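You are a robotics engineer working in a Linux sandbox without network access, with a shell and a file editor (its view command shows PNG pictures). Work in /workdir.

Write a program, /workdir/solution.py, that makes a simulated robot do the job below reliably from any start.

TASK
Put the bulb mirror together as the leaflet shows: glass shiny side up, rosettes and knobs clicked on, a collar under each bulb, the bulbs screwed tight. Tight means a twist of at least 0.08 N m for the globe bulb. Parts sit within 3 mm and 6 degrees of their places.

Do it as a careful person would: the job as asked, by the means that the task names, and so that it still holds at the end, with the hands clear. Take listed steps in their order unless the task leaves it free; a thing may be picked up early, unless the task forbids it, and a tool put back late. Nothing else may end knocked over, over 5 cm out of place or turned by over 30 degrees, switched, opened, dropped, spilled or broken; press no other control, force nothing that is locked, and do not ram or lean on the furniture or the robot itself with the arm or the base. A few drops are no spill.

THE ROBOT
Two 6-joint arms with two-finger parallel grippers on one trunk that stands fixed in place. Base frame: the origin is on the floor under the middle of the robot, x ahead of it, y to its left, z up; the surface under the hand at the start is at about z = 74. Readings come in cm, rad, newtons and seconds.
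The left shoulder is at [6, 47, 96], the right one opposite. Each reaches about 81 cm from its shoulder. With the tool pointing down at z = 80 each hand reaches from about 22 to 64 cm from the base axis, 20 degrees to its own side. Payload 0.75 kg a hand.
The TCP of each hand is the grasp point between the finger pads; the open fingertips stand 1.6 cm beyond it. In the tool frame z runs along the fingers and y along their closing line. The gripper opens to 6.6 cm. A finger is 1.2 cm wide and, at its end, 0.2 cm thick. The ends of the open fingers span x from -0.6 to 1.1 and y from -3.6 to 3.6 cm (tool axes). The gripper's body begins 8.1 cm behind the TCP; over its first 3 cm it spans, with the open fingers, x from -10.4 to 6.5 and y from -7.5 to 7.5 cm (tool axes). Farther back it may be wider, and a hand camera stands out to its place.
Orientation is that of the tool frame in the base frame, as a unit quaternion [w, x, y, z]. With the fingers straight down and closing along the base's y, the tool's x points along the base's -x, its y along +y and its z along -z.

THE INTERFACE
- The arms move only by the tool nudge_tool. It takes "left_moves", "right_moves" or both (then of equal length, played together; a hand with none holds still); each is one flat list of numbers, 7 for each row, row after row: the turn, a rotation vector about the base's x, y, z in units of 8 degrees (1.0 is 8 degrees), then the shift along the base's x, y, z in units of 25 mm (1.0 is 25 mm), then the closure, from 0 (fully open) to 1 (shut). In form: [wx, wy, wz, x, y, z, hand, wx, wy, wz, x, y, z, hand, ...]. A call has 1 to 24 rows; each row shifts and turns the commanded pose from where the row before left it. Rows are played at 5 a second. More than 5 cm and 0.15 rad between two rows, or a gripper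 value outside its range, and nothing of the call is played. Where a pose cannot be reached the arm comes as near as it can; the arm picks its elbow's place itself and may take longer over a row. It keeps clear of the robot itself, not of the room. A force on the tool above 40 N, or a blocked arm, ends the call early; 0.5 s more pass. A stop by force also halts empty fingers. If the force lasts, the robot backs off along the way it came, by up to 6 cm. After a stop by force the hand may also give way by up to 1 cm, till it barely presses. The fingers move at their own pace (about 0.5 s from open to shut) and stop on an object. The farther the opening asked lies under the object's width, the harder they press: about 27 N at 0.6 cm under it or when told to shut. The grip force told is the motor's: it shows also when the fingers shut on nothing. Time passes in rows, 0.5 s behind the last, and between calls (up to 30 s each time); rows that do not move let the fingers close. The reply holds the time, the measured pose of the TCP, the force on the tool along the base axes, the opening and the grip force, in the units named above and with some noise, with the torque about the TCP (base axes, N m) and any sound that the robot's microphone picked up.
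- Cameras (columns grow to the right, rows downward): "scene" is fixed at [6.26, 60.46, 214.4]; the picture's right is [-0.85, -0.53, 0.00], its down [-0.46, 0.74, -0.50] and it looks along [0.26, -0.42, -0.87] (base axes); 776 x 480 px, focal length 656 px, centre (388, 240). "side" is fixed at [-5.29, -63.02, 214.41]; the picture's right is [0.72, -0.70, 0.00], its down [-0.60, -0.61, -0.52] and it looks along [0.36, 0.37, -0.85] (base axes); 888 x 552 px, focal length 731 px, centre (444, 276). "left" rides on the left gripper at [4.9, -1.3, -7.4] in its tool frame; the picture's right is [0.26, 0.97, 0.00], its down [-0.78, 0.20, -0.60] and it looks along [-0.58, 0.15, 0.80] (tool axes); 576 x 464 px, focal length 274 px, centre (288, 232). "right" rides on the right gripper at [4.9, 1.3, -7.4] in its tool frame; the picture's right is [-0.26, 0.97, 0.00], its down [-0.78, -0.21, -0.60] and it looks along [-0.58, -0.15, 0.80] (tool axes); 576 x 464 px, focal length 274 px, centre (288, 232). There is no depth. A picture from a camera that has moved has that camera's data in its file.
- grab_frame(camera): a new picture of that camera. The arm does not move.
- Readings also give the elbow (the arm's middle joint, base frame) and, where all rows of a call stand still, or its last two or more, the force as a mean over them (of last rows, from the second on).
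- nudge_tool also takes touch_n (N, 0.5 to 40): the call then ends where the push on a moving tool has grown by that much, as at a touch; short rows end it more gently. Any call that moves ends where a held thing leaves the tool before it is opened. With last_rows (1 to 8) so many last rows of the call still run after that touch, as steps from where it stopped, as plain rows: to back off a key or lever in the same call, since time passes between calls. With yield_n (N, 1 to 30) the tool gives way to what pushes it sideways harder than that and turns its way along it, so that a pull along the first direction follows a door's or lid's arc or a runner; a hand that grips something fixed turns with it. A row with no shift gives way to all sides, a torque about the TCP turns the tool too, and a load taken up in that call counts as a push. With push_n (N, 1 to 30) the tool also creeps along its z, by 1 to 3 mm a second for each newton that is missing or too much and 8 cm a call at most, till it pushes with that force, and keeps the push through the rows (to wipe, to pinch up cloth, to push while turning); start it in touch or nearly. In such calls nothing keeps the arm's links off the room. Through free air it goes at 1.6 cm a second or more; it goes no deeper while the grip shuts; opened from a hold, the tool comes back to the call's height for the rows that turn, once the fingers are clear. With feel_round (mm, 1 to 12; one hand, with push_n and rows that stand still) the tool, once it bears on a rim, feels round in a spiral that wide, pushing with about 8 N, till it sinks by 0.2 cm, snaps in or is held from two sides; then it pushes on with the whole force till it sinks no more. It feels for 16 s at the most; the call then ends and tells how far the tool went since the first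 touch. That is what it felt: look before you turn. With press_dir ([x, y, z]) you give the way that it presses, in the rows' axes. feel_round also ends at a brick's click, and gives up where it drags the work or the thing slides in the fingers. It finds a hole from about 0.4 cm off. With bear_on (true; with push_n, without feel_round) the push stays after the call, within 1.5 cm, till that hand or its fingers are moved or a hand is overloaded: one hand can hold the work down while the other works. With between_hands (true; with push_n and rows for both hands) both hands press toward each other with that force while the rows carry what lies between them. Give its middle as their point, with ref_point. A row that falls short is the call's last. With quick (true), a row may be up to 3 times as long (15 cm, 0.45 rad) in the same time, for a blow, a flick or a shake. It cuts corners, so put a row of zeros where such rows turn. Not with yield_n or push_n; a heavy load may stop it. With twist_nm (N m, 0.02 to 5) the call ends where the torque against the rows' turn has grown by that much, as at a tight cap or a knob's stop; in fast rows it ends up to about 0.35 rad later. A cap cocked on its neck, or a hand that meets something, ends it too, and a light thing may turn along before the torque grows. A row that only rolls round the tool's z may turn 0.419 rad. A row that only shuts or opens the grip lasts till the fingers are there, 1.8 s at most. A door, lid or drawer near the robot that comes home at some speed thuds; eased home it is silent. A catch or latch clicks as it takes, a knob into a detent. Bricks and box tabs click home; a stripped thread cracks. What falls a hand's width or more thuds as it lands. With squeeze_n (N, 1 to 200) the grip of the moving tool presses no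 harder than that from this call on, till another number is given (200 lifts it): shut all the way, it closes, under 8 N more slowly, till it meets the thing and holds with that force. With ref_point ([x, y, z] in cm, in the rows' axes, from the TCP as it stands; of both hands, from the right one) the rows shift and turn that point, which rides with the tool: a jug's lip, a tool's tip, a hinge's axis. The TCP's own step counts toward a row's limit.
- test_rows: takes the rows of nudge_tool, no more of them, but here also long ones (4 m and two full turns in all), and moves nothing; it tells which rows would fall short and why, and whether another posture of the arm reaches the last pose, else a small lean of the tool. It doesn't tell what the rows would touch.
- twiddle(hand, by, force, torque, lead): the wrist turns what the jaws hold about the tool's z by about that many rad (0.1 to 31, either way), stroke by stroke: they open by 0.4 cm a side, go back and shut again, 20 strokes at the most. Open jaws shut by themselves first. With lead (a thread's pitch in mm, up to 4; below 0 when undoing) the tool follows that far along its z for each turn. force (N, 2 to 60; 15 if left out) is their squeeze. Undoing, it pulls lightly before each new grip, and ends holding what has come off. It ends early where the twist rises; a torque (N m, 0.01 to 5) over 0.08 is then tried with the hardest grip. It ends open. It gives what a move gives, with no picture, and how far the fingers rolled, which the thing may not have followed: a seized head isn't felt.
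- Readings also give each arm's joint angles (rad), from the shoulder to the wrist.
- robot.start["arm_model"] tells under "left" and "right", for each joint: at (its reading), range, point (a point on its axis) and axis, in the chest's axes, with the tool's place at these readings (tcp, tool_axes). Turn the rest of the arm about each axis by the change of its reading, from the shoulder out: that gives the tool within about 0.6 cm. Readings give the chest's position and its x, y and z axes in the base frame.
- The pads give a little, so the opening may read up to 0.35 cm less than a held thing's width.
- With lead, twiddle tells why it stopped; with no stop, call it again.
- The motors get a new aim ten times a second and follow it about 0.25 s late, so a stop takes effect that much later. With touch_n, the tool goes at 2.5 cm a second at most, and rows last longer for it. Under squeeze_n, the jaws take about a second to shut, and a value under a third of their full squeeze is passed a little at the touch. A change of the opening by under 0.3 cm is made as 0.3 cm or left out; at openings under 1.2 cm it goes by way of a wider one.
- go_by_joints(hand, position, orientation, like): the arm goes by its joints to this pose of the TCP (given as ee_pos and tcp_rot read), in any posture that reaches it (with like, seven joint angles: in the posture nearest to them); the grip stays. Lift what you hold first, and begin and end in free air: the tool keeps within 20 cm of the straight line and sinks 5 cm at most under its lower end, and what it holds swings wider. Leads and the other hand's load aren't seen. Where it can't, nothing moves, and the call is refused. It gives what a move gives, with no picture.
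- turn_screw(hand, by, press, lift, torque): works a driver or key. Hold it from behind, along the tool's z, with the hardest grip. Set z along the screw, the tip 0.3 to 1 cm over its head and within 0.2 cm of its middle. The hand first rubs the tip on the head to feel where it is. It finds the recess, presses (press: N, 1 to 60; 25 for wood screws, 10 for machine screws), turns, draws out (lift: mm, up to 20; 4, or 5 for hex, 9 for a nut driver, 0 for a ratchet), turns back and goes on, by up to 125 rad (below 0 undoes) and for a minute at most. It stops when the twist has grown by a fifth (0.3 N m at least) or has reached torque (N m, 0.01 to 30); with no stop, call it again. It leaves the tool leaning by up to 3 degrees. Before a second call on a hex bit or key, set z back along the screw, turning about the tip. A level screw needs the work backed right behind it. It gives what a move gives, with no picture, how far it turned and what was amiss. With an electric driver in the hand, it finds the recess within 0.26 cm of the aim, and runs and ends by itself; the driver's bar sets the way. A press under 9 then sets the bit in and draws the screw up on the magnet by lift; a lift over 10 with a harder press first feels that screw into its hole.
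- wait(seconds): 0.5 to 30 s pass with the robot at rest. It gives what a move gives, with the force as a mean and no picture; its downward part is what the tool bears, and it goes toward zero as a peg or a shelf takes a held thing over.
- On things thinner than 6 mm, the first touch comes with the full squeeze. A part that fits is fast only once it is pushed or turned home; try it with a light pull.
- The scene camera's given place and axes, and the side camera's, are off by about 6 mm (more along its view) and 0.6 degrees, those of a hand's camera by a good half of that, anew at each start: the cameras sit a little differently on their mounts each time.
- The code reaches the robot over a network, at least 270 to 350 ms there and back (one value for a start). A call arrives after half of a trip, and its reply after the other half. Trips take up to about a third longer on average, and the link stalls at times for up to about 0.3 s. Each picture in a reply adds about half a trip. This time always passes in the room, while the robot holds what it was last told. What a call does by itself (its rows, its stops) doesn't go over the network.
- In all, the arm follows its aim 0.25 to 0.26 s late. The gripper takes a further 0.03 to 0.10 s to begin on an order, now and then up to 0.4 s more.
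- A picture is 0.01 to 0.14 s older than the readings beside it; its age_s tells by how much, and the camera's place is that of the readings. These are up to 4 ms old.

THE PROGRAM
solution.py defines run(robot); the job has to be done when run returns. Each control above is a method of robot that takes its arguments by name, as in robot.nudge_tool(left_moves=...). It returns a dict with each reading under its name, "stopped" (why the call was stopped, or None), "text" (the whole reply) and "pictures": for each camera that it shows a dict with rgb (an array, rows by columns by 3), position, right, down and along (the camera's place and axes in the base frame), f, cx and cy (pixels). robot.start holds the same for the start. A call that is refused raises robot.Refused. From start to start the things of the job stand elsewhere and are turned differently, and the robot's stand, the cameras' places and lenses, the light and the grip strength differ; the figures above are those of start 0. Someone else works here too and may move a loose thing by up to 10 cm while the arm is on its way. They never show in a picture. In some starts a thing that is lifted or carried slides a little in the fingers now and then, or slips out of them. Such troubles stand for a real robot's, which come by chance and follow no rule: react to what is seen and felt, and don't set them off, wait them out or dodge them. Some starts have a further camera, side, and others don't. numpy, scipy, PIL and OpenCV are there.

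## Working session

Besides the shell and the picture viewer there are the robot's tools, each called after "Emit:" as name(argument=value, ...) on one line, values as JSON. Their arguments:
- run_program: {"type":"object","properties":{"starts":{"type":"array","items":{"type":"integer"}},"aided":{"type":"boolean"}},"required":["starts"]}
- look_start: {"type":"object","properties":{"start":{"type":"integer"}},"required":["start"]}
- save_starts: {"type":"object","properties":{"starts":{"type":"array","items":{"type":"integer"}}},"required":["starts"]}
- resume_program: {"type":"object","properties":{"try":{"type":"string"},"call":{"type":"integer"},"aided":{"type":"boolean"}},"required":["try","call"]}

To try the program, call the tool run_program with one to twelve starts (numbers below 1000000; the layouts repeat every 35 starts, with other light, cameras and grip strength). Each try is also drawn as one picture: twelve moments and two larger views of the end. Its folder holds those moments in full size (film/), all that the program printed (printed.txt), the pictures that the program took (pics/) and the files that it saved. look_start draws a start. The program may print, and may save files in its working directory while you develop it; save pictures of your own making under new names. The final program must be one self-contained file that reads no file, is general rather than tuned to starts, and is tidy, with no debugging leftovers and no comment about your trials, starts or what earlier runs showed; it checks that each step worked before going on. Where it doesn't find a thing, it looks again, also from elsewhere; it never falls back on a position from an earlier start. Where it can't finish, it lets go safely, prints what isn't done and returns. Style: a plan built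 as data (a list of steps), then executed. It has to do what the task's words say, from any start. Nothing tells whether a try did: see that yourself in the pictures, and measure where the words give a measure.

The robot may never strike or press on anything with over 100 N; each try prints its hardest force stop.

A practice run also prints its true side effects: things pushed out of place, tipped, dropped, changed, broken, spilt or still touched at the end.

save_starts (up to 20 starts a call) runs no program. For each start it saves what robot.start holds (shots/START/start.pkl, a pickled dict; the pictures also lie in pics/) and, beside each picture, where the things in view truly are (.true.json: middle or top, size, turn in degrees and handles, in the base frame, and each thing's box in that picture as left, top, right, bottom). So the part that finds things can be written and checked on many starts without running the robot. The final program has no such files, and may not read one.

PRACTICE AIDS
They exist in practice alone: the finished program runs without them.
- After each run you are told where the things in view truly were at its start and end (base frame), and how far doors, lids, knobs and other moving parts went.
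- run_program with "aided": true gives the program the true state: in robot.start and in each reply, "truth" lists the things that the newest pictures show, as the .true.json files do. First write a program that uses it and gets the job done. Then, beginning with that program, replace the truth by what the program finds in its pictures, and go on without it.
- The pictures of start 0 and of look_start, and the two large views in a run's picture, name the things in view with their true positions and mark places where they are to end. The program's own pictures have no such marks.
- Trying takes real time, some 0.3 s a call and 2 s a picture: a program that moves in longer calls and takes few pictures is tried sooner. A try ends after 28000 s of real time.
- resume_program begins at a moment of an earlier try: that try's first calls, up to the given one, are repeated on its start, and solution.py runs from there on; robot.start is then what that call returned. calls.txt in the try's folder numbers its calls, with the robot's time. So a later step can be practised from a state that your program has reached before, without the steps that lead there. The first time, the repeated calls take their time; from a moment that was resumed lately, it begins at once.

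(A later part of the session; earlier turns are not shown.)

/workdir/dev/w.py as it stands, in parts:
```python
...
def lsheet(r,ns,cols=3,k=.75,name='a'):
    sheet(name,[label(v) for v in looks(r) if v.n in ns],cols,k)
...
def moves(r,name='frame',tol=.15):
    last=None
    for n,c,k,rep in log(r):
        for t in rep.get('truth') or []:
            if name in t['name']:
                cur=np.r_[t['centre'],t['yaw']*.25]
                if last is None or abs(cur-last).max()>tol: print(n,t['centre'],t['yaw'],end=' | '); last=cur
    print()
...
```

```bash
cd /workdir; sed -n '/^#32 /,$p' runs/030_start47/detail.txt | cut -c1-260; echo; sed -n '/^#2[0-3] /,/^#24/p' runs/030_start50/detail.txt | cut -c1-260 | head -50; cd dev; python3 -c "
from w import *
for r in ('30_47','30_48','30_50'): moves(r)
lsheet('30_47',[n for n in range(955,985)],4,.55)"
```

```text
#32 call 947 t 2194 set the white knob at (-12.0, 4.5)
  hop left [31.9 28.4 75. ] m0.93 lean -5 tw 0 open 4.0 -> goal cost 0.0 @947
   m0.90   again [-0.7 -0.2  0.9] 0 
   load 0.77 [0.35 0.01 1.23] lean -4 y -0  
   load 0.74 [0.36 0.   1.24] lean -3 y -1 reg 
   load 0.81 [0.35 0.01 1.27] lean -4 y -1 reg 
   in c[ 1.5 -0.1  2. ]  L[1.6 0.1 1.2]  L[ 0.8  0.4 -0.7]  L[ 1.   0.5 -1.9]  F 10.6 
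   at white knob m0.98 [-1.1  1.3  4.9] +
>>> set the white knob at (-12.0, 4.5): the white knob is not at its place
>>> set the white knob at (-12.0, 4.5): the frame cannot be found
>>> set the white knob at (-12.0, 4.5): the frame cannot be found
>>> set the white knob at (-12.0, 4.5): the frame cannot be found
#end call 1105
>>> left [32, 33, 34, 35] cpu 118

#20 call 374 t 706 set the bulb at (11.0, 14.8)
  closer bulb [ 49.5 -27.6  80.3] m0.76 -> [ 49.5 -27.7  80.3] m1.00
  closer bulb [ 55.4 -41.8  76.4] t79 a-98 m0.73 -> [ 55.4 -41.8  76.8] t73 a-100 m1.00
  closer bulb [ 46.5 -43.7  76.4] t70 a-136 m0.73 -> [ 46.4 -43.8  76.7] t70 a-135 m1.00
  closer bulb [ 67.3 -36.4  76.5] t69 a1 m0.69 -> [ 67.2 -36.5  76.5] t66 a1 m1.00
  hop right [ 49.5 -27.7  80.3] m1.00 lean 32 tw 0 open 5.7 -> [42.4 -9.9 78.4] cost 4.3 @390
   m0.74   again [0.6 0.6 0.9] 0  truth[0 0 1] t0
   load 0.76 [ 0.43 -0.01  0.01] lean 32 y 0   truth[0 0 1] t3
   load 0.73 [ 0.45 -0.01  0.02] lean 32 y 0 reg  truth[ 1 -1  0] t1
   load 0.72 [ 0.47 -0.01  0.02] lean 32 y 0 reg  truth[ 0 -1  1] t0
   in c[1.3 1.5 0.9]  F 1.0 
  hop left [42.4 -9.9 83.8] m1.00 lean 40 tw 0 open 5.7 -> goal cost 0.6 @406
   m0.84   again [-1.5  0.4  1.4] 0  truth[-1  1  1] t0
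   load 0.81 [ 0.32 -0.02  0.26] lean 40 y 0   truth[-2  1  1] t2
   load 0.71 [ 0.39 -0.02  0.24] lean 39 y 0   truth[-2  2  0] t0
   load 0.67 [ 0.39 -0.02  0.22] lean 39 y -0   truth[-2  2  0] t0
   in c[-0.5  2.2  0.7]  F 1.9 
   at globe m0.80 [0.1 0.9 0.6] -
  regs -+--------+++---- cpu 11
#21 call 424 t 809 screw tight the bulb at (11.0, 14.8)
  strokes ('left', 20, array([-80.,  20.]))
   at globe m0.85 [ 0.1 -0.3  0.7] -
 0.08 0.06 0.05 0.04 0.05 0.07 0.07 0.06 0.06 0.08 0.22 0.02   at globe m0.99 [0.6 0.8 2.6] -
  regs -- cpu 1
#22 call 477 t 963 set the bulb at (11.0, -14.8)
  hop right [ 42.6 -22.2  77.2] t71 a135 m0.80 lean 40 tw 0 open 5.7 -> goal cost 0.5 @477
   m0.75   again [0.  0.9 1. ] 1  truth[-2  2  3] t71
   load 0.67 [ 0.22 -0.02  0.14] lean 40 y 0   truth[-1  2  1] t71
   load 0.73 [ 0.24 -0.01  0.13] lean 40 y 1   truth[-2  0  0] t1
   load 0.68 [ 0.22 -0.01  0.16] lean 40 y 0   truth[-2  1  0] t1
   in c[2.2 3.4 6.6]  c[3.  7.7 0.8]  F 3.6 
   at globe m0.67 [-4.1 -0.5  0.4] -
  regs ----- cpu 6
#23 call 496 t 1004 screw tight the bulb at (11.0, -14.8)
  strokes ('right', 40, array([-10.,  80.]))
   at globe m0.84 [-4.  -0.9  0.5] -
 0.04 0.05 0.08 0.04 0.08 0.04 0.06 0.07 0.04 0.04 0.16 0.08   at globe m0.80 [-5.5 -0.4  1. ] -
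>>> screw tight the bulb at (11.0, -14.8): the bulb has not gone all the way down
 -0.06 -0.02 0.00  regs -----------------+++ cpu 7
#23 call 602 t 1284 screw tight the bulb at (11.0, -14.8)
  strokes ('right', 35, array([-10.,  80.]))
   at globe m0.82 [-0.3 -0.9 -3. ] +
 0.14 0.12 0.21 0.22 0.21 0.21 0.23 0.18 0.20 0.21 0.15 0.06 0.27 0.20 0.20 0.27 0.19 -0.12   at globe m0.76 [-1.  -0.1  1.3] -
  regs +- cpu 2
#24 call 680 t 1506 set the bulb at (2.5, 14.8)
1 [50.8, -0.9, 76.8] -92.0 | 407 [50.5, -0.6, 76.8] -91.0 | 447 [50.3, -0.5, 76.8] -91.0 | 455 [50.2, -0.4, 76.8] -90.0 | 488 [50.2, -0.5, 76.8] -91.0 | 569 [50.0, -0.3, 76.8] -90.0 | 
1 [45.0, -5.7, 76.8] -90.0 | 757 [44.8, -5.6, 76.8] -90.0 | 
1 [48.0, 5.3, 76.8] -87.0 | 413 [47.8, 5.4, 76.8] -88.0 | 901 [47.5, 5.5, 76.8] -89.0 | 
```

```bash
cd /workdir; cat dev/src/g_hands.py dev/src/j_plan.py; cat dev/src/d_eyes.py
```

```text
# ---------------------------------------------------------------- moving about and looking

PARK = np.array([25, 55, 105])
CALIBRATION_LOOKS = [(-10, 2, 102, 0, 0, 0), (-10, 4, 92, 0, -10, 0), (-10, 10, 92, -50, 10, 0),
                     (-6, 16, 90, -70, 20, 0), (8, 12, 90, -30, 10, -90), (-12, -2, 88, -30, 15, 80)]
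LEFT_LOOKS = [(-9, 32, 24, -10, 0, 0), (-9, 30, 22, -70, 0, 0), (5, 32, 32, 0, 0, 0), (5, 30, 28, -60, 0, 0),
              (-10, 38, 26, 40, 0, 0)]
RIGHT_LOOKS = [(-8, -33, 26, 0, 0, 0), (-8, -31, 24, 60, 0, 0), (6, -44, 28, -35, 0, 0), (6, -33, 28, 45, 0, 0),
               (20, -36, 28, -10, 5, 0), (20, -33, 28, 30, 10, 0), (16, -36, 26, 15, 30, 130), (10, -42, 27, 0, 20, -120)]
FRAME_LOOKS = [(-5, 6, 28, -20, 0, 0), (4, 8, 26, -70, 5, 0), (-5, -6, 28, 20, 0, 0), (4, -8, 26, 70, 5, 0)]
RIM_LOOKS = [(-17, 20, 26, -60, 0, 0), (-5, 50, 30, 20, 0, 0), (20, 32, 30, -10, 10, 0),
             (-17, -20, 26, 60, 0, 0), (-8, -52, 30, -30, 0, 0), (26, -40, 28, 0, 20, 0)]


class Hands:
    """Both arms, with what they know of the table."""

    def __init__(self, robot):
        self.robot = robot
        self.arms = self.left, self.right = Arm(robot, "left"), Arm(robot, "right")
        self.eyes = Eyes(robot, {arm.name: arm for arm in self.arms})
        self.table = Table(self.eyes)

    def travel(self, arm, q, speed=26.0):
        if q is None:
            raise Trouble(f"the {arm.name} arm cannot get there")
        if arm.astray and arm.pose.p[2] > 84:
            arm.jump(arm.joints)
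        load = arm.load.solids if arm.load else []
        arm.follow(plan_way(arm, q, self.table.ground(), load)[1:], speed)

    def park(self, arm):
        place = PARK * (1, arm.side, 1)
        if norm(arm.pose.p - place) > 5:
            self.travel(arm, arm.solve(Pose(place, tool_axes(0))))

    def go(self, arm, q):
        """Takes one arm through free air to a posture, with the other one out of the way."""
        self.park(self.left if arm is self.right else self.right)
        self.travel(arm, q)

    def look(self, arm):
        return self.eyes.look(arm, lambda view: self.table.landmarks(view, [arm.load.seen_from(view.tool)] if arm.load else []))

    def look_round(self, looks):
        """Pictures of places (u, v) of the frame's axes, each from a distance, an azimuth, a lean and a roll."""
        views = []
        for u, v, distance, *angles in looks:
            arm = self.left if v > 0 else self.right
            q = plan_look(arm, self.table.ground(), self.eyes.frame((u, v, 75.5)), distance, *np.array(angles) * DEG)
            if q is not None:
                arm.closure = arm.closure if arm.load else 0
                self.go(arm, q)
                views.append(self.look(arm))
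        return views

    def calibrate_cameras(self):
        for arm in self.arms:
            for azimuth in (0, 25, -20):
                arm.jump(arm.solve(Pose((48, 56 * arm.side, 108), tool_axes(azimuth * DEG * arm.side, 55 * DEG))))
                views = []
                for width in (3.4, OPENING):
                    arm.grip(width)
                    views.append((self.eyes.grab(arm.name), arm.width))
                if self.eyes.calibrate_mount(arm, views):
                    break

    def calibrate_arms(self):
        """Finds the frame, then learns each arm's errors from pictures of it."""
        for place in find_frame(self.eyes.grab("scene")):
            self.eyes.guess_frame(place)
            if self.look_from(self.left, *CALIBRATION_LOOKS[0]).registered:
                break
        for arm in self.arms:
            views = [self.look_from(arm, *look) for look in CALIBRATION_LOOKS[arm is self.left:]]
            arm.jump(arm.solve(Pose(PARK * (1, arm.side, 1), tool_axes(0))))
            if sum(view.registered for view in views) < 3:
                raise Trouble(f"the {arm.name} hand does not see the frame")
        self.table.assume_floor()

    def follow_frame(self):
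        """Finds the frame again, in case it has been moved."""
        self.eyes.doubt_frame(.7)
        if any(view.registered for view in self.look_round(FRAME_LOOKS[::2])):
            return
        for arm in self.arms:
            self.park(arm)
        for place in [*find_frame(self.eyes.grab("scene")), self.eyes.state[:3].copy()]:
            self.eyes.guess_frame(place)
            if sum(view.registered for view in self.look_round(FRAME_LOOKS)) > 1:
                return
        raise Trouble("the frame cannot be found")

    def look_from(self, arm, u, v, z, azimuth, lean, roll):
        """A picture with the tool at a place over the frame, or as near to it as the arm comes with ease."""
        place = self.eyes.frame((u, v * arm.side, z))
        R = tool_axes(azimuth * DEG * arm.side, lean * DEG, -roll * DEG * arm.side)
        inward = unit((arm.shoulder - place) * (1, 1, 0))
        postures = (arm.solve(Pose(place + inward * back, R)) for back in range(40))
        arm.jump(next(q for q in postures if q is not None and q[2] > .6))
        return self.look(arm)

    def map_table(self):
        """Finds the glass and the loose parts, and maps what stays put."""
        left, right = self.look_round(LEFT_LOOKS), self.look_round(RIGHT_LOOKS)
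        frame, table = self.eyes.frame, self.table
        self.spot_glass(left)
        found = self.spot(left, (ROSETTE, WHITE_KNOB, ORANGE_KNOB), 1) + self.spot(right, (COLLAR, BULB, STAND), -1)
        covers = [solid for part in found for solid in part.solids] + table.solids()
        table.floor = map_floor(left + right, frame, covers + [frame(solid) for solid in FRAME_SOLIDS])
        table.loose = [table.at_rest(part) for part in found]

    def spot_glass(self, views):
        middle = self.eyes.frame.p[:2]
        guesses = find_glass(views, middle + (-22, 10), middle + (34, 58), GLASS_RACK_Z + GLASS_THICK)
        pose, share = fit_glass(views, guesses, (.4, .4, .15, .003, .003, .03))
        self.table.loose_glass = pose if share > .5 else None
        if share > .5 and self.table.rack is None:
            self.table.rack = Pose(pose.p * (1, 1, 0), pose.R)

    def spot(self, views, kinds, side):
        """The loose parts of these kinds in pictures of one side of the table (1 or -1), or of all of it (0)."""
        frame, mounted = self.eyes.frame, self.table.mounted()
        covers = [solid for part in mounted for solid in part.solids]
        views = [view.without(covers + [frame(solid) for solid in SOCKET_SOLIDS + sum(SEAT_SOLIDS, [])], 1) for view in views]
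        low, high = frame.p[:2] + (-26, 17 if side > 0 else -62), frame.p[:2] + (35, -17 if side < 0 else 58)
        parts = [part for kind in kinds for part in find_parts(views, kind, frame, low, high)]
        loose = distinct(mounted + [part for part in parts if part.match > .5 and part.kind is not STAND])
        return [part for part in parts if part in loose or part.kind is STAND]

    def look_closer(self, part):
        """Replaces a part of which the pictures left a doubt by what two near ones show, if they show it."""
        table, (u, v, _) = self.table, self.eyes.frame.inverse()(part.centre)
        bearing = heading(part.centre - (self.left if v > 0 else self.right).shoulder) / DEG
        views = self.look_round([(u, v, 20, bearing + turn, 0, 0) for turn in (-35, 35)])
        table.loose.remove(part)
        seen = settle_on(views, part.kind, part.centre, self.eyes.frame)
        if seen.match > .55:
            table.loose.append(table.at_rest(Part(seen.kind, seen.pose)))

    def search(self, kind):
        """Looks again for the parts of a kind, ever more widely, till all that are still needed are found."""
        table, views = self.table, []
        side = -1 if kind in (COLLAR, BULB) else 1
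        near, far = (LEFT_LOOKS, RIGHT_LOOKS)[::side]
        for looks, region in ((near, side), (FRAME_LOOKS, 0), (RIM_LOOKS + far, 0)):
            views += self.look_round(looks)
            others = [part for part in table.loose if part.kind is not kind]
            found = distinct(self.spot(views, [kind], region) + [part for part in others if part.kind is not STAND])
            table.loose = others + [table.at_rest(part) for part in found if part.kind is kind]
            if len(self.sure_parts(kind)) >= len(table.missing(kind)):
                break

    def sure_parts(self, kind):
        """The loose parts of a kind, after a closer look at the doubtful ones."""
        for part in [part for part in self.table.loose if part.kind is kind and part.match < .78]:
            self.look_closer(part)
        return distinct([part for part in self.table.loose if part.kind is kind])


# ---------------------------------------------------------------- the plan

TRIES = 8


@dataclass(eq=False)
class Step:
    """Something to do, perhaps for a slot. done(table) tells whether it still holds; without, once is enough."""
    name: str
    action: object
    done: object = None
    slot: Slot = None
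    finished: bool = False

    def is_done(self, job):
        return self.done(job.table) if self.done else self.finished

    def carry_out(self, job):
        self.action(job, *[self.slot] * bool(self.slot))
        self.finished = True


def steps_for(slot):
    """A part is set in its place, and then made fast unless it is a collar."""
    name = f"the {slot.kind.name} at {slot.at}"
    steps = [Step(f"set {name}", Assembler.fit, lambda table: slot in table.placed, slot)]
    if slot.clicks:
        steps.append(Step(f"click on {name}", Assembler.press_home, lambda table: slot in table.fast, slot))
    if slot.kind is BULB:
        steps.append(Step(f"screw tight {name}", Assembler.tighten, lambda table: slot in table.fast, slot))
    return steps


def build_plan():
    """The leaflet's steps in order; far places come first, so that the hands never reach over a bulb."""
    return [Step("calibrate the cameras", Assembler.calibrate_cameras),
            Step("find the frame", Assembler.calibrate_arms),
            Step("map the table", Assembler.map_table),
            Step("lay the glass", Assembler.lay_glass, Table.has_glass_on_frame),
            Step("seat the glass", Assembler.seat_glass, lambda table: table.glass_seated),
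            *(step for slot in ROSETTE_SLOTS + COLLAR_SLOTS for step in steps_for(slot)),
            Step("check the collars", Assembler.inspect),
            *(step for slot in BULB_SLOTS + KNOB_SLOTS for step in steps_for(slot))]


def execute(job, plan):
    """Always does the first step that is not done, sorting things out after a trouble, till one fails too often."""
    failures, troubled = Counter(), False
    while step := next((step for step in plan if not step.is_done(job)), None):
        if max(failures.values(), default=0) >= TRIES:
            break
        try:
            if troubled:
                job.recover(step.slot)
            step.carry_out(job)
            troubled = False
        except (Trouble, job.robot.Refused) as trouble:
            print(f"{step.name}: {trouble}")
            failures[step] += 1
            troubled = True


def run(robot):
    job, plan = Assembler(robot), build_plan()
    execute(job, plan)
    with suppress(Trouble, robot.Refused):
        job.stand_clear()
    left = [step.name for step in plan if not step.is_done(job)]
    print("Not done: " + "; ".join(left) if left else "The mirror is put together.")

# ---------------------------------------------------------------- calibration

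FRAME_SPREAD = np.array([2.0, 2.0, 2 * DEG])
ARM_SPREAD = np.array([*np.array([1, 1, 1, 3, 2, 3]) * DEG, *np.array([.06, .12, .4]) * DEG,
                       .3, .3, .3, *[.4 * DEG] * 3, .35, .35, .5, *[.4 * DEG] * 3])
PICTURE_SPREAD = np.diag(np.array([.025, .025, .025, .001, .001, .001]) ** 2)


class Eyes:
    """Takes pictures and keeps a Kalman estimate of the frame's place and of both arms' errors."""

    def __init__(self, robot, arms):
        self.robot, self.arms = robot, arms
        self.state = np.zeros(45)
        self.spread = np.diag(np.concatenate([FRAME_SPREAD, ARM_SPREAD, ARM_SPREAD]) ** 2)
        self.slots = {"left": slice(3, 24), "right": slice(24, 45)}
        self.mounts = {name: arm.reading.inverse() @ View(robot.start["pictures"][name]).told
                       for name, arm in arms.items()}

    @property
    def frame(self):
        return self.frame_at(self.state)

    @staticmethod
    def frame_at(state):
        return Pose((state[0], state[1], 0), rot_z(state[2]))

    def mount(self, name, state=None):
        return self.mounts[name].moved((self.state if state is None else state)[self.slots[name]][15:])

    def guess_frame(self, place):
        """Forgets where the frame was, and takes it to be at about this x, y and turn."""
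        self.state[:3], self.spread[:3], self.spread[:, :3] = place, 0, 0
        self.spread[:3, :3] = np.diag(FRAME_SPREAD ** 2)

    def doubt_frame(self, shift):
        self.spread[:3, :3] += np.diag([shift, shift, shift / 15]) ** 2

    def rates(self, predict, indices):
        pose = predict(self.state)
        rates = np.zeros((6, len(self.state)))
        for i in indices:
            state = self.state.copy()
            state[i] += 1e-4
            rates[:, i] = pose.step_to(predict(state)) / 1e-4
        return rates

    def update(self, predict, indices, seen, noise):
        """Takes in that predict(state) was seen at a pose, with this covariance."""
        before = self.state
        for _ in range(2):
            rates = self.rates(predict, indices)
            gain = self.spread @ rates.T @ np.linalg.inv(rates @ self.spread @ rates.T + noise)
            self.state = before + gain @ (predict(self.state).step_to(seen) + rates @ (self.state - before))
        self.spread = self.spread - gain @ rates @ self.spread
        self.spread = (self.spread + self.spread.T) / 2
        for name, arm in self.arms.items():
            arm.errors = self.state[self.slots[name]]

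    def measured(self, fit, start, spread):
        """The pose and covariance that the edges alone give, with the prior taken out again."""
        information = fit.information + np.linalg.inv(spread) * 1e-3
        noise = np.linalg.inv(information)
        return start.moved(fit.step + noise @ np.linalg.solve(spread, fit.step) * .999), noise

    def calibrate_mount(self, arm, views):
        """Finds how the camera sits on the hand from the fingers' edges; views are (view, opening) pairs."""
        indices = range(self.slots[arm.name].start + 15, self.slots[arm.name].stop)
        start, spread = self.mount(arm.name), self.spread[np.ix_(indices, indices)]

        def edges_of(step, reach):
            parts = [camera_edges(view, view.colour.max(2), start,
                                  lambda camera: finger_outline(view, camera, width))(step, reach)
                     for view, width in views]
            return [np.concatenate(column) for column in zip(*parts)]

        fits = [fit_pose(edges_of, spread, (14, 10, 6, 4, 3, 2, 2), np.array([x, y, 0, 0, 0, 0]), 15)
                for x in (0, -.45, .45) for y in (0, -.45, .45)]
        fit = max(fits, key=lambda f: f.share)
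        if fit.share > .6:
            seen, noise = self.measured(fit, start, spread)
            self.update(lambda state: self.mount(arm.name, state), indices, seen,
                        noise + np.diag([.03, .02, .04, .002, .002, .002]) ** 2)
        return fit.share > .6

    def grab(self, camera):
        return View(self.robot.grab_frame(camera=camera)["pictures"][camera])

    def look(self, arm, landmarks=None):
        """A picture of a hand's camera, posed in the true world, and corrected by the marks that landmarks(view) gives."""
        view = self.grab(arm.name)
        name, slot, q = arm.name, self.slots[arm.name], arm.joints.copy()
        drift = arm.forward(q).inverse() @ view.told @ self.mounts[name].inverse()

        def predict(state):
            return self.frame_at(state).inverse() @ arm.true_pose(q, state[slot]) @ drift @ self.mount(name, state)

        def place(camera):
            view.pose = self.frame @ camera
            view.tool = view.pose @ self.mount(name).inverse()

        place(predict(self.state))
        view.hide([view.tool(solid) for solid in finger_solids(arm.width)])
        camera = landmarks and self.register(*landmarks(view), predict, [0, 1, 2, *range(slot.start, slot.stop)])
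        if camera:
            place(camera)
        view.registered = bool(camera)
        return view

    def register(self, view, solids, holes, predict, indices):
        """Fits a picture to the frame's marks and learns from it; gives the camera's pose in the frame's axes, or None."""
        start, rates = predict(self.state), self.rates(predict, indices)
        spread = rates @ self.spread @ rates.T + PICTURE_SPREAD
        edges = camera_edges(view, view.shades["white"], start, lambda camera: outline(view, camera, solids, holes))
        slopes = edges(np.zeros(6), 2)[0]
        if len(slopes) < 40:
            return None
        doubt = np.sqrt(np.einsum("ij,jk,ik->i", slopes, spread, slopes)).mean()
        step = np.zeros(6) if doubt < 4 else catch_frame(view, start, spread, np.clip(4 * doubt, 15, 70))
        if step is None:
            return None
        fit = fit_pose(edges, spread, (6, 4, 3, 2, 2), step)
        if fit.share < .62 or fit.count < 30:
            return None
        seen, noise = self.measured(fit, start, spread)
        self.update(predict, indices, seen, noise + PICTURE_SPREAD)
        return start.moved(fit.step)
```

View /workdir/v/a.png

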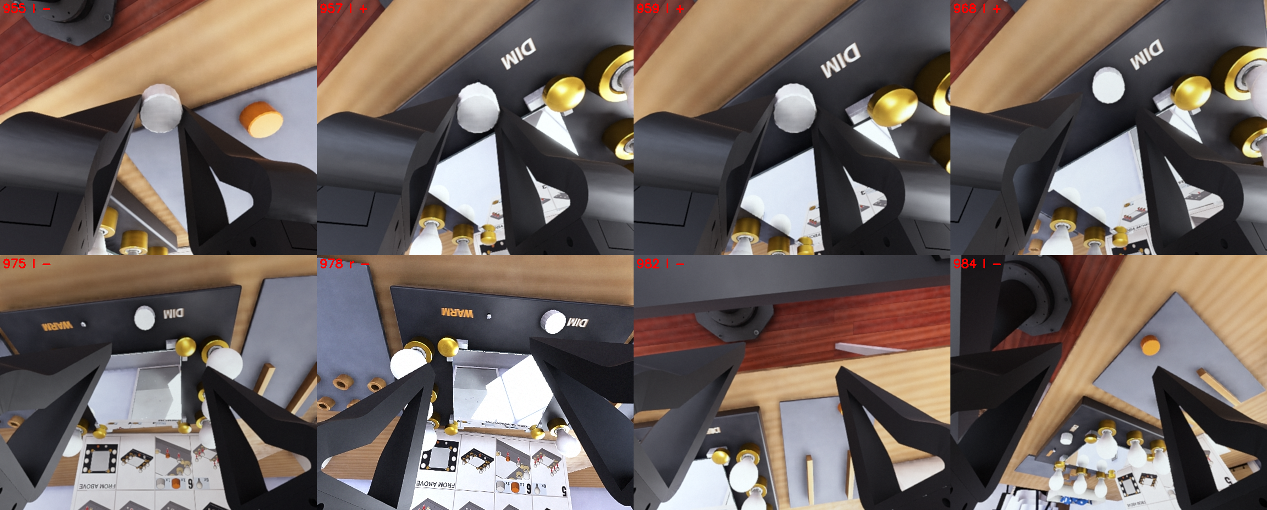

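```bash
cd /workdir; cat dev/src/e_table.py; cat dev/src/a_base.py | sed -n '95,236p'
```

```text
# ---------------------------------------------------------------- the table and what is on it

CELL = .25
XS, YS = np.arange(10, 100, CELL), np.arange(-85, 85, CELL)
GRID = np.stack([*np.meshgrid(XS, YS, indexing="ij"), np.zeros((len(XS), len(YS)))], -1)
GAPS = np.array([0, .25, .5, .75, 1.0, 1.5, 2.25], np.float32)
TRUNK_X, BIN_Z, LEAFLET_Z = 16.5, 83.0, 103.0
GLASS_BOX = box(*[(-GLASS_HALF, GLASS_HALF)] * 2, (-GLASS_THICK / 2, GLASS_THICK / 2))
GLASS_HOME = Pose((GLASS_U, 0, SEAT_Z + GLASS_THICK / 2))
FRAME_SOLIDS = [box(*[(-half, half) for half in PLATE_HALF], (TABLE_Z, PLATE_Z)), *SOCKET_SOLIDS, *sum(SEAT_SOLIDS, []),
                *(ring(.35, 79.6, at) for at in PINS), *(ring(.35, 78.3, at) for at in SHAFTS)]


def cells(points):
    return (points[..., :2] - (XS[0], YS[0])) / CELL


def stamp(heights, solid):
    """Raises a map of heights to the top of a convex solid."""
    at = cells(solid)[:, ::-1]
    low, high = np.maximum(np.floor(at.min(0)), 0).astype(int), np.maximum(at.max(0) + 2, 0).astype(int)
    patch = heights[low[1]:high[1], low[0]:high[0]]
    if patch.size:
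        canvas, levels = np.zeros(patch.shape, np.float32), np.round(solid[:, 2] / .2)
        for layer in np.unique(levels):
            hull = cv2.convexHull((at[levels >= layer] - low).astype(np.float32))
            cv2.fillConvexPoly(canvas, (hull * 8).round().astype(np.int32), float(solid[levels == layer, 2].max()), shift=3)
        np.maximum(patch, canvas, out=patch)


class Ground:
    """A map of heights that tells how much room there is round points."""

    def __init__(self, floor, solids):
        self.heights = floor.copy()
        for solid in solids:
            stamp(self.heights, solid)
        self.layers = np.stack([cv2.dilate(self.heights, disc(gap / CELL)) for gap in GAPS], -1)

    def around(self, points):
        """The greatest height within each of the gaps of these points."""
        at = np.clip(cells(points).round().astype(int), 0, np.array(self.heights.shape) - 1)
        return self.layers[at[..., 0], at[..., 1]]

    def room(self, points, weight=1.0):
        """The gap to the nearest thing, with gaps below the points multiplied by weight."""
        return np.minimum(GAPS, (points[..., 2:] - self.around(points)) * weight).max(-1)


def votes(views, shade, limit, z, blur):
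    """For each cell, the share of the pictures in which it has a shade, and the number that show it."""
    total, weight = np.zeros((2, len(XS), len(YS)), np.float32)
    for view in views:
        top, seen = view.from_above(view.shades[shade], z, XS, YS)
        total, weight = total + (top > limit) * seen, weight + seen
    total, weight = (cv2.GaussianBlur(image, (0, 0), blur / CELL) for image in (total, weight))
    return total / (weight + .02), weight


def find_mat(grey):
    """The corners of a mat, from a map that is 1 where the table is covered and -1 where it is bare."""
    reach, best = np.arange(-20, 20.1, CELL), (-np.inf, None)
    grid = np.stack(np.meshgrid(reach, reach, indexing="ij"), -1)
    for turn in np.arange(-20, 20.5) * DEG:
        pattern = ramp((abs(grid @ rot_z(turn)[:2, :2]) - MAT_HALF).max(-1), CELL / 2, -CELL / 2)
        scores = cv2.matchTemplate(grey.astype(np.float32), pattern.astype(np.float32), cv2.TM_CCORR)
        i, j = np.unravel_index(scores.argmax(), scores.shape)
        best = max(best, (scores[i, j], Pose((XS[i] - reach[0], YS[j] - reach[0], 0), rot_z(turn))), key=lambda entry: entry[0])
    return best[1](box(*[(-half, half) for half in MAT_HALF], (MAT_Z,)))


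def map_floor(views, frame, covers):
    """The heights of what stays put: the table, the mats, the bins, the leaflet and the robot's trunk."""
    views = [view.without(covers) for view in views]
    floor = np.full(GRID.shape[:2], TABLE_Z, np.float32)
    u, v = np.moveaxis(frame.inverse()(GRID)[..., :2], -1, 0)
    share, count = votes(views, "wood", 80, MAT_Z, .2)
    grey = (1 - 2 * share) * np.minimum(count, 1) * (abs(u) < 22)
    for side in (1, -1):
        stamp(floor, find_mat(np.where((side * v > PLATE_HALF[1]) & (side * v < 50), grey, -.2)))
    share, count = votes(views, "wood", 80, TABLE_Z + 1, .2)
    taken = (share < .25) & (count > 1.5) & (floor < MAT_Z - .1) & (u < 34) & (abs(v) < 64) \
        & ((u > 17.5) | (abs(v) > 45) & (u > -6))
    count, labels = cv2.connectedComponents(cv2.morphologyEx(taken.astype(np.uint8), cv2.MORPH_OPEN, disc(3)))
    for patch in (labels == label for label in range(1, count)):
        inside = cv2.dilate(patch.astype(np.uint8), disc(2))
        if patch.sum() * CELL ** 2 < 40:
            continue
        if abs(v[patch]).min() < 10:
            behind = u - np.polyval(np.polyfit(*front_edge(u[patch], v[patch]), 1), v)
            top = np.maximum.accumulate(inside, 0) * np.clip(TABLE_Z + 4 * (behind + 1), TABLE_Z, LEAFLET_Z)
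        else:
            outward = slice(None, None, 1 if v[patch].mean() > 0 else -1)
            top = np.maximum.accumulate(inside[:, outward], 1)[:, outward] * BIN_Z
        floor = np.maximum(floor, top).astype(np.float32)
    floor[XS < TRUNK_X] = 110
    return floor


def front_edge(u, v):
    """Places across a patch, and where it begins at each."""
    strips = np.linspace(-11, 11, 9)
    return strips, [u[abs(v - strip) < 2].min(initial=40) for strip in strips]


class Table:
    """What is known of the things: those lying about in the base frame, those on the mirror by their slots.

    placed gives the height of the part in each slot; fast holds the slots whose parts have clicked or are tight.
    """

    def __init__(self, eyes):
        self.eyes = eyes
        self.floor = None
        self.loose = []
        self.placed = {}
        self.fast = set()
        self.loose_glass = self.rack = None
        self.glass_seated = False

    @property
    def glass(self):
        return self.eyes.frame @ GLASS_HOME if self.glass_seated else self.loose_glass

    def has_glass_on_frame(self):
        return self.glass is not None and norm(self.glass.p - self.eyes.frame(GLASS_HOME.p)) < 6

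    def missing(self, kind):
        return [slot for slot in ALL_SLOTS if slot.kind is kind and slot not in self.placed]

    def mounted(self):
        """The parts on the mirror."""
        return [Part(slot.kind, Pose(self.eyes.frame((*slot.at, z)))) for slot, z in self.placed.items()]

    def solids(self, without=None):
        """Everything but the frame itself, less a part and whatever is at its place."""
        parts = [part for part in self.loose + self.mounted()
                 if without is None or part.kind is not without.kind or norm(part.centre - without.centre) > 1.5]
        glass = [] if self.glass is None else [self.glass(GLASS_BOX)]
        return [solid for part in parts for solid in part.solids] + glass

    def at_rest(self, part):
        """A part that is seen nearly upright, set square onto what it stands on."""
        if angle_between(part.axis, UP) > 7 * DEG:
            return part
        heights = self.floor.copy()
        for solid in [self.eyes.frame(FRAME_SOLIDS[0])] + ([] if self.glass is None else [self.glass(GLASS_BOX)]):
            stamp(heights, solid)
        at = np.clip(cells(part.pose(ring(.3, 0, count=8))).round().astype(int), 0, np.array(heights.shape) - 1)
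        floor = heights[at[:, 0], at[:, 1]].max()
        return Part(part.kind, Pose((*part.centre[:2], floor if abs(floor - part.pose.p[2]) < .7 else part.pose.p[2])), part.match)

    def assume_floor(self):
        """Until the table has been mapped, takes everything on it to be as high as it could be."""
        u, v = np.moveaxis(self.eyes.frame.inverse()(GRID)[..., :2], -1, 0)
        tall = (GRID[..., 0] < TRUNK_X) | (u > 19) & (abs(v) < 24)
        self.floor = np.where(tall, LEAFLET_Z, BIN_Z).astype(np.float32)

    def landmarks(self, view, held):
        """The picture less what covers the frame's white marks, and those marks and their holes in the frame's axes."""
        frame = self.eyes.frame
        collars = [part for part in self.mounted() if part.kind is COLLAR]
        solids, holes, tops = sum(SEAT_SOLIDS, []), [], []
        for socket, hole, collar, bulb in zip(SOCKET_SOLIDS, SOCKET_HOLES, COLLAR_SLOTS, BULB_SLOTS):
            if bulb in self.fast:
                solids = solids + Part(BULB, Pose((*bulb.at, TIGHT_Z))).solids[:2]
            elif bulb not in self.placed:
                solids = solids + [ring(SOCKET_R, SOCKET_Z, bulb.at) if collar in self.placed else socket]
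                holes.append(hole)
                tops.append(frame(ring(SOCKET_R, SOCKET_Z, bulb.at)))
        covers = [part for part in self.loose + self.mounted() + held
                  if part.kind is not COLLAR or all(norm(part.centre - other.centre) > .1 for other in collars)]
        covers = [solid for part in covers for solid in part.solids
                  if part.kind is not BULB or abs(part.pose.p[2] - TIGHT_Z) > 1e-6]
        masked = view.without(covers + ([] if self.glass is None else [self.glass(GLASS_BOX)]), 4)
        masked.hidden |= view.mask([part.solids[0] for part in collars], 3) & ~view.mask(tops, 2)
        return masked, solids, holes

    def ground(self, without=None):
        rails = [] if self.rack is None else [self.rack(rail) for rail in RACK_RAILS]
        return Ground(self.floor, [self.eyes.frame(solid) for solid in FRAME_SOLIDS] + rails + self.solids(without))
        return Pose(self.p + (self.R @ other.p[..., None])[..., 0], self.R @ other.R)

    def __call__(self, points):
        return np.asarray(points) @ self.R.swapaxes(-1, -2) + (self.p[..., None, :] if self.p.ndim > 1 else self.p)

    def __getitem__(self, index):
        return Pose(self.p[index], self.R[index])

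    def inverse(self):
        return Pose(-self.R.T @ self.p, self.R.T)

    def shifted(self, shift):
        return Pose(self.p + shift, self.R)

    def moved(self, step):
        return Pose(self.p + step[:3], rot(step[3:]) @ self.R)

    def step_to(self, other):
        return np.concatenate([other.p - self.p, turn_of(other.R @ self.R.T)])


def pose_with(point, place, R):
    """The pose with this rotation that puts one of its own points at a place."""
    return Pose(place - R @ point, R)


def stacked(poses):
    return Pose([pose.p for pose in poses], [pose.R for pose in poses])


def ring(radius, z, centre=(0, 0), count=32):
    a = np.linspace(0, 2 * np.pi, count, endpoint=False)
    return np.column_stack([centre[0] + radius * np.cos(a), centre[1] + radius * np.sin(a), np.full(count, z)])


def lathe(profile, centre=(0, 0), count=32):
    return np.vstack([ring(radius, z, centre, count) for radius, z in profile])


def box(xs, ys, zs):
    return np.array(list(itertools.product(xs, ys, zs)), float)


# ---------------------------------------------------------------- the kit's measures

TABLE_Z = 74.0
MAT_Z, MAT_HALF = 74.8, (15.4, 10.35)
PLATE_Z = 77.22
PLATE_HALF = (14.5, 18.0)
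SOCKET_Z, SOCKET_R = 79.4, 1.22
SOCKETS = [(u, v) for u in (11.0, 2.5, -6.0) for v in (14.8, -14.8)]
SEAT_Z, WALL_Z = 78.4, 78.8
GLASS_U, GLASS_HALF, GLASS_THICK, GLASS_RACK_Z = 2.5, 9.5, 0.4, 76.6
CORNERS = [(1, 1), (1, -1), (-1, 1), (-1, -1)]
PIN_OFFSET = 10.1
PINS = [(GLASS_U + a * PIN_OFFSET, b * PIN_OFFSET) for a, b in CORNERS]
SHAFTS = [(-12.0, 4.5), (-12.0, -4.5)]

RACK_RAILS = [box((-7.6, 7.6), (y - 1, y + 1), (MAT_Z, GLASS_RACK_Z)) for y in (-4.75, 4.75)]
GLOBE_Z, GLOBE_R, THREAD_PITCH = 5.45, 2.25, .3
LYING_TILT = 71 * DEG
GLOBE_PROFILE = [(GLOBE_R * np.cos(a), GLOBE_Z + GLOBE_R * np.sin(a)) for a in np.linspace(-90, 90, 17) * DEG]
ROSETTE_PROFILE = [(1.5, 0), (1.5, .9), (1.4, 1.09), (1.15, 1.25), (.7, 1.38), (.1, 1.44)]
KNOB_PROFILE = [(1.4, 0), (1.4, 1.76), (1.26, 1.9)]


class Kind:
    """A turned part: convex pieces given as (radius, height) profiles, and the shade in which it stands out.

    Its rim is an edge that shows inside its outline. The pads take it at grip_z over its base,
    with the fingertips no lower than tip_z.
    """

    def __init__(self, name, shade, pieces, middle, rim=None, grip_z=0.0, tip_z=0.0):
        self.name, self.shade, self.grip_z, self.tip_z = name, shade, grip_z, tip_z
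        self.solids = [lathe(piece) for piece in pieces]
        self.radius, self.height = np.vstack(pieces).max(0)
        self.rim = ring(*rim, count=48) if rim else np.zeros((0, 3))
        self.middle = np.array([0, 0, middle])
        self.ball = self.radius if pieces[0] is GLOBE_PROFILE else (self.radius + np.hypot(self.radius, middle)) / 2


BULB = Kind("bulb", "white", [GLOBE_PROFILE, [(.69, 2.15), (1.69, 4.1)], [(.25, 0), (.68, .58), (.68, 2.15)]], GLOBE_Z)
GLOBE = Kind("globe", "white", [GLOBE_PROFILE], GLOBE_Z)
COLLAR = Kind("collar", "gold", [[(2.1, 0), (2.1, 2.2)]], 1.1, (2.1, 2.2), 1.35, .4)
ROSETTE = Kind("rosette", "gold", [ROSETTE_PROFILE], .65, (1.5, .9), .55, .15)
WHITE_KNOB = Kind("white knob", "white", [KNOB_PROFILE], .95, KNOB_PROFILE[-1], 1.1, .45)
ORANGE_KNOB = Kind("orange knob", "orange", [KNOB_PROFILE], .95, KNOB_PROFILE[-1], 1.1, .45)
STAND = Kind("stand", "brown", [[(1.38, 0), (1.38, 1.8)]], .9, (1.38, 1.8))


@dataclass(frozen=True)
class Slot:
    """A place on the frame for a part, whose base first touches there at the height top and is home at home.

    The part may be let go as far as slack over its home; one that clicks has to be pushed there.
    """
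    kind: Kind
    at: tuple
    top: float
    home: float
    slack: float = .2
    clicks: bool = True

    def pose(self, frame):
        return Pose(frame((*self.at, self.home)))


ROSETTE_SLOTS = [Slot(ROSETTE, at, 79.5, WALL_Z) for at in PINS]
COLLAR_SLOTS = [Slot(COLLAR, at, SOCKET_Z, PLATE_Z, .8, False) for at in SOCKETS]
BULB_SLOTS = [Slot(BULB, at, SOCKET_Z, 78.35, .4, False) for at in SOCKETS]
KNOB_SLOTS = [Slot(WHITE_KNOB, SHAFTS[0], 78.3, PLATE_Z), Slot(ORANGE_KNOB, SHAFTS[1], 78.3, PLATE_Z)]
ALL_SLOTS = ROSETTE_SLOTS + COLLAR_SLOTS + BULB_SLOTS + KNOB_SLOTS
TIGHT_Z = 77.45


@dataclass(eq=False)
class Part:
    """A part at a pose; match tells how well the pictures bear that out."""
    kind: Kind
    pose: Pose
    match: float = 1.0

    @property
    def centre(self):
        return self.pose(self.kind.middle)

    @property
    def axis(self):
        return self.pose.R[:, 2]

    @property
    def solids(self):
        return [self.pose(solid) for solid in self.kind.solids]

    def seen_from(self, pose):
        """The same part in the frame in which its own frame has this pose."""
        return Part(self.kind, pose @ self.pose, self.match)


def part_at(kind, centre, axis=UP):
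    return Part(kind, Pose(centre - unit(axis) * kind.middle[2], swing(UP, axis)))
```

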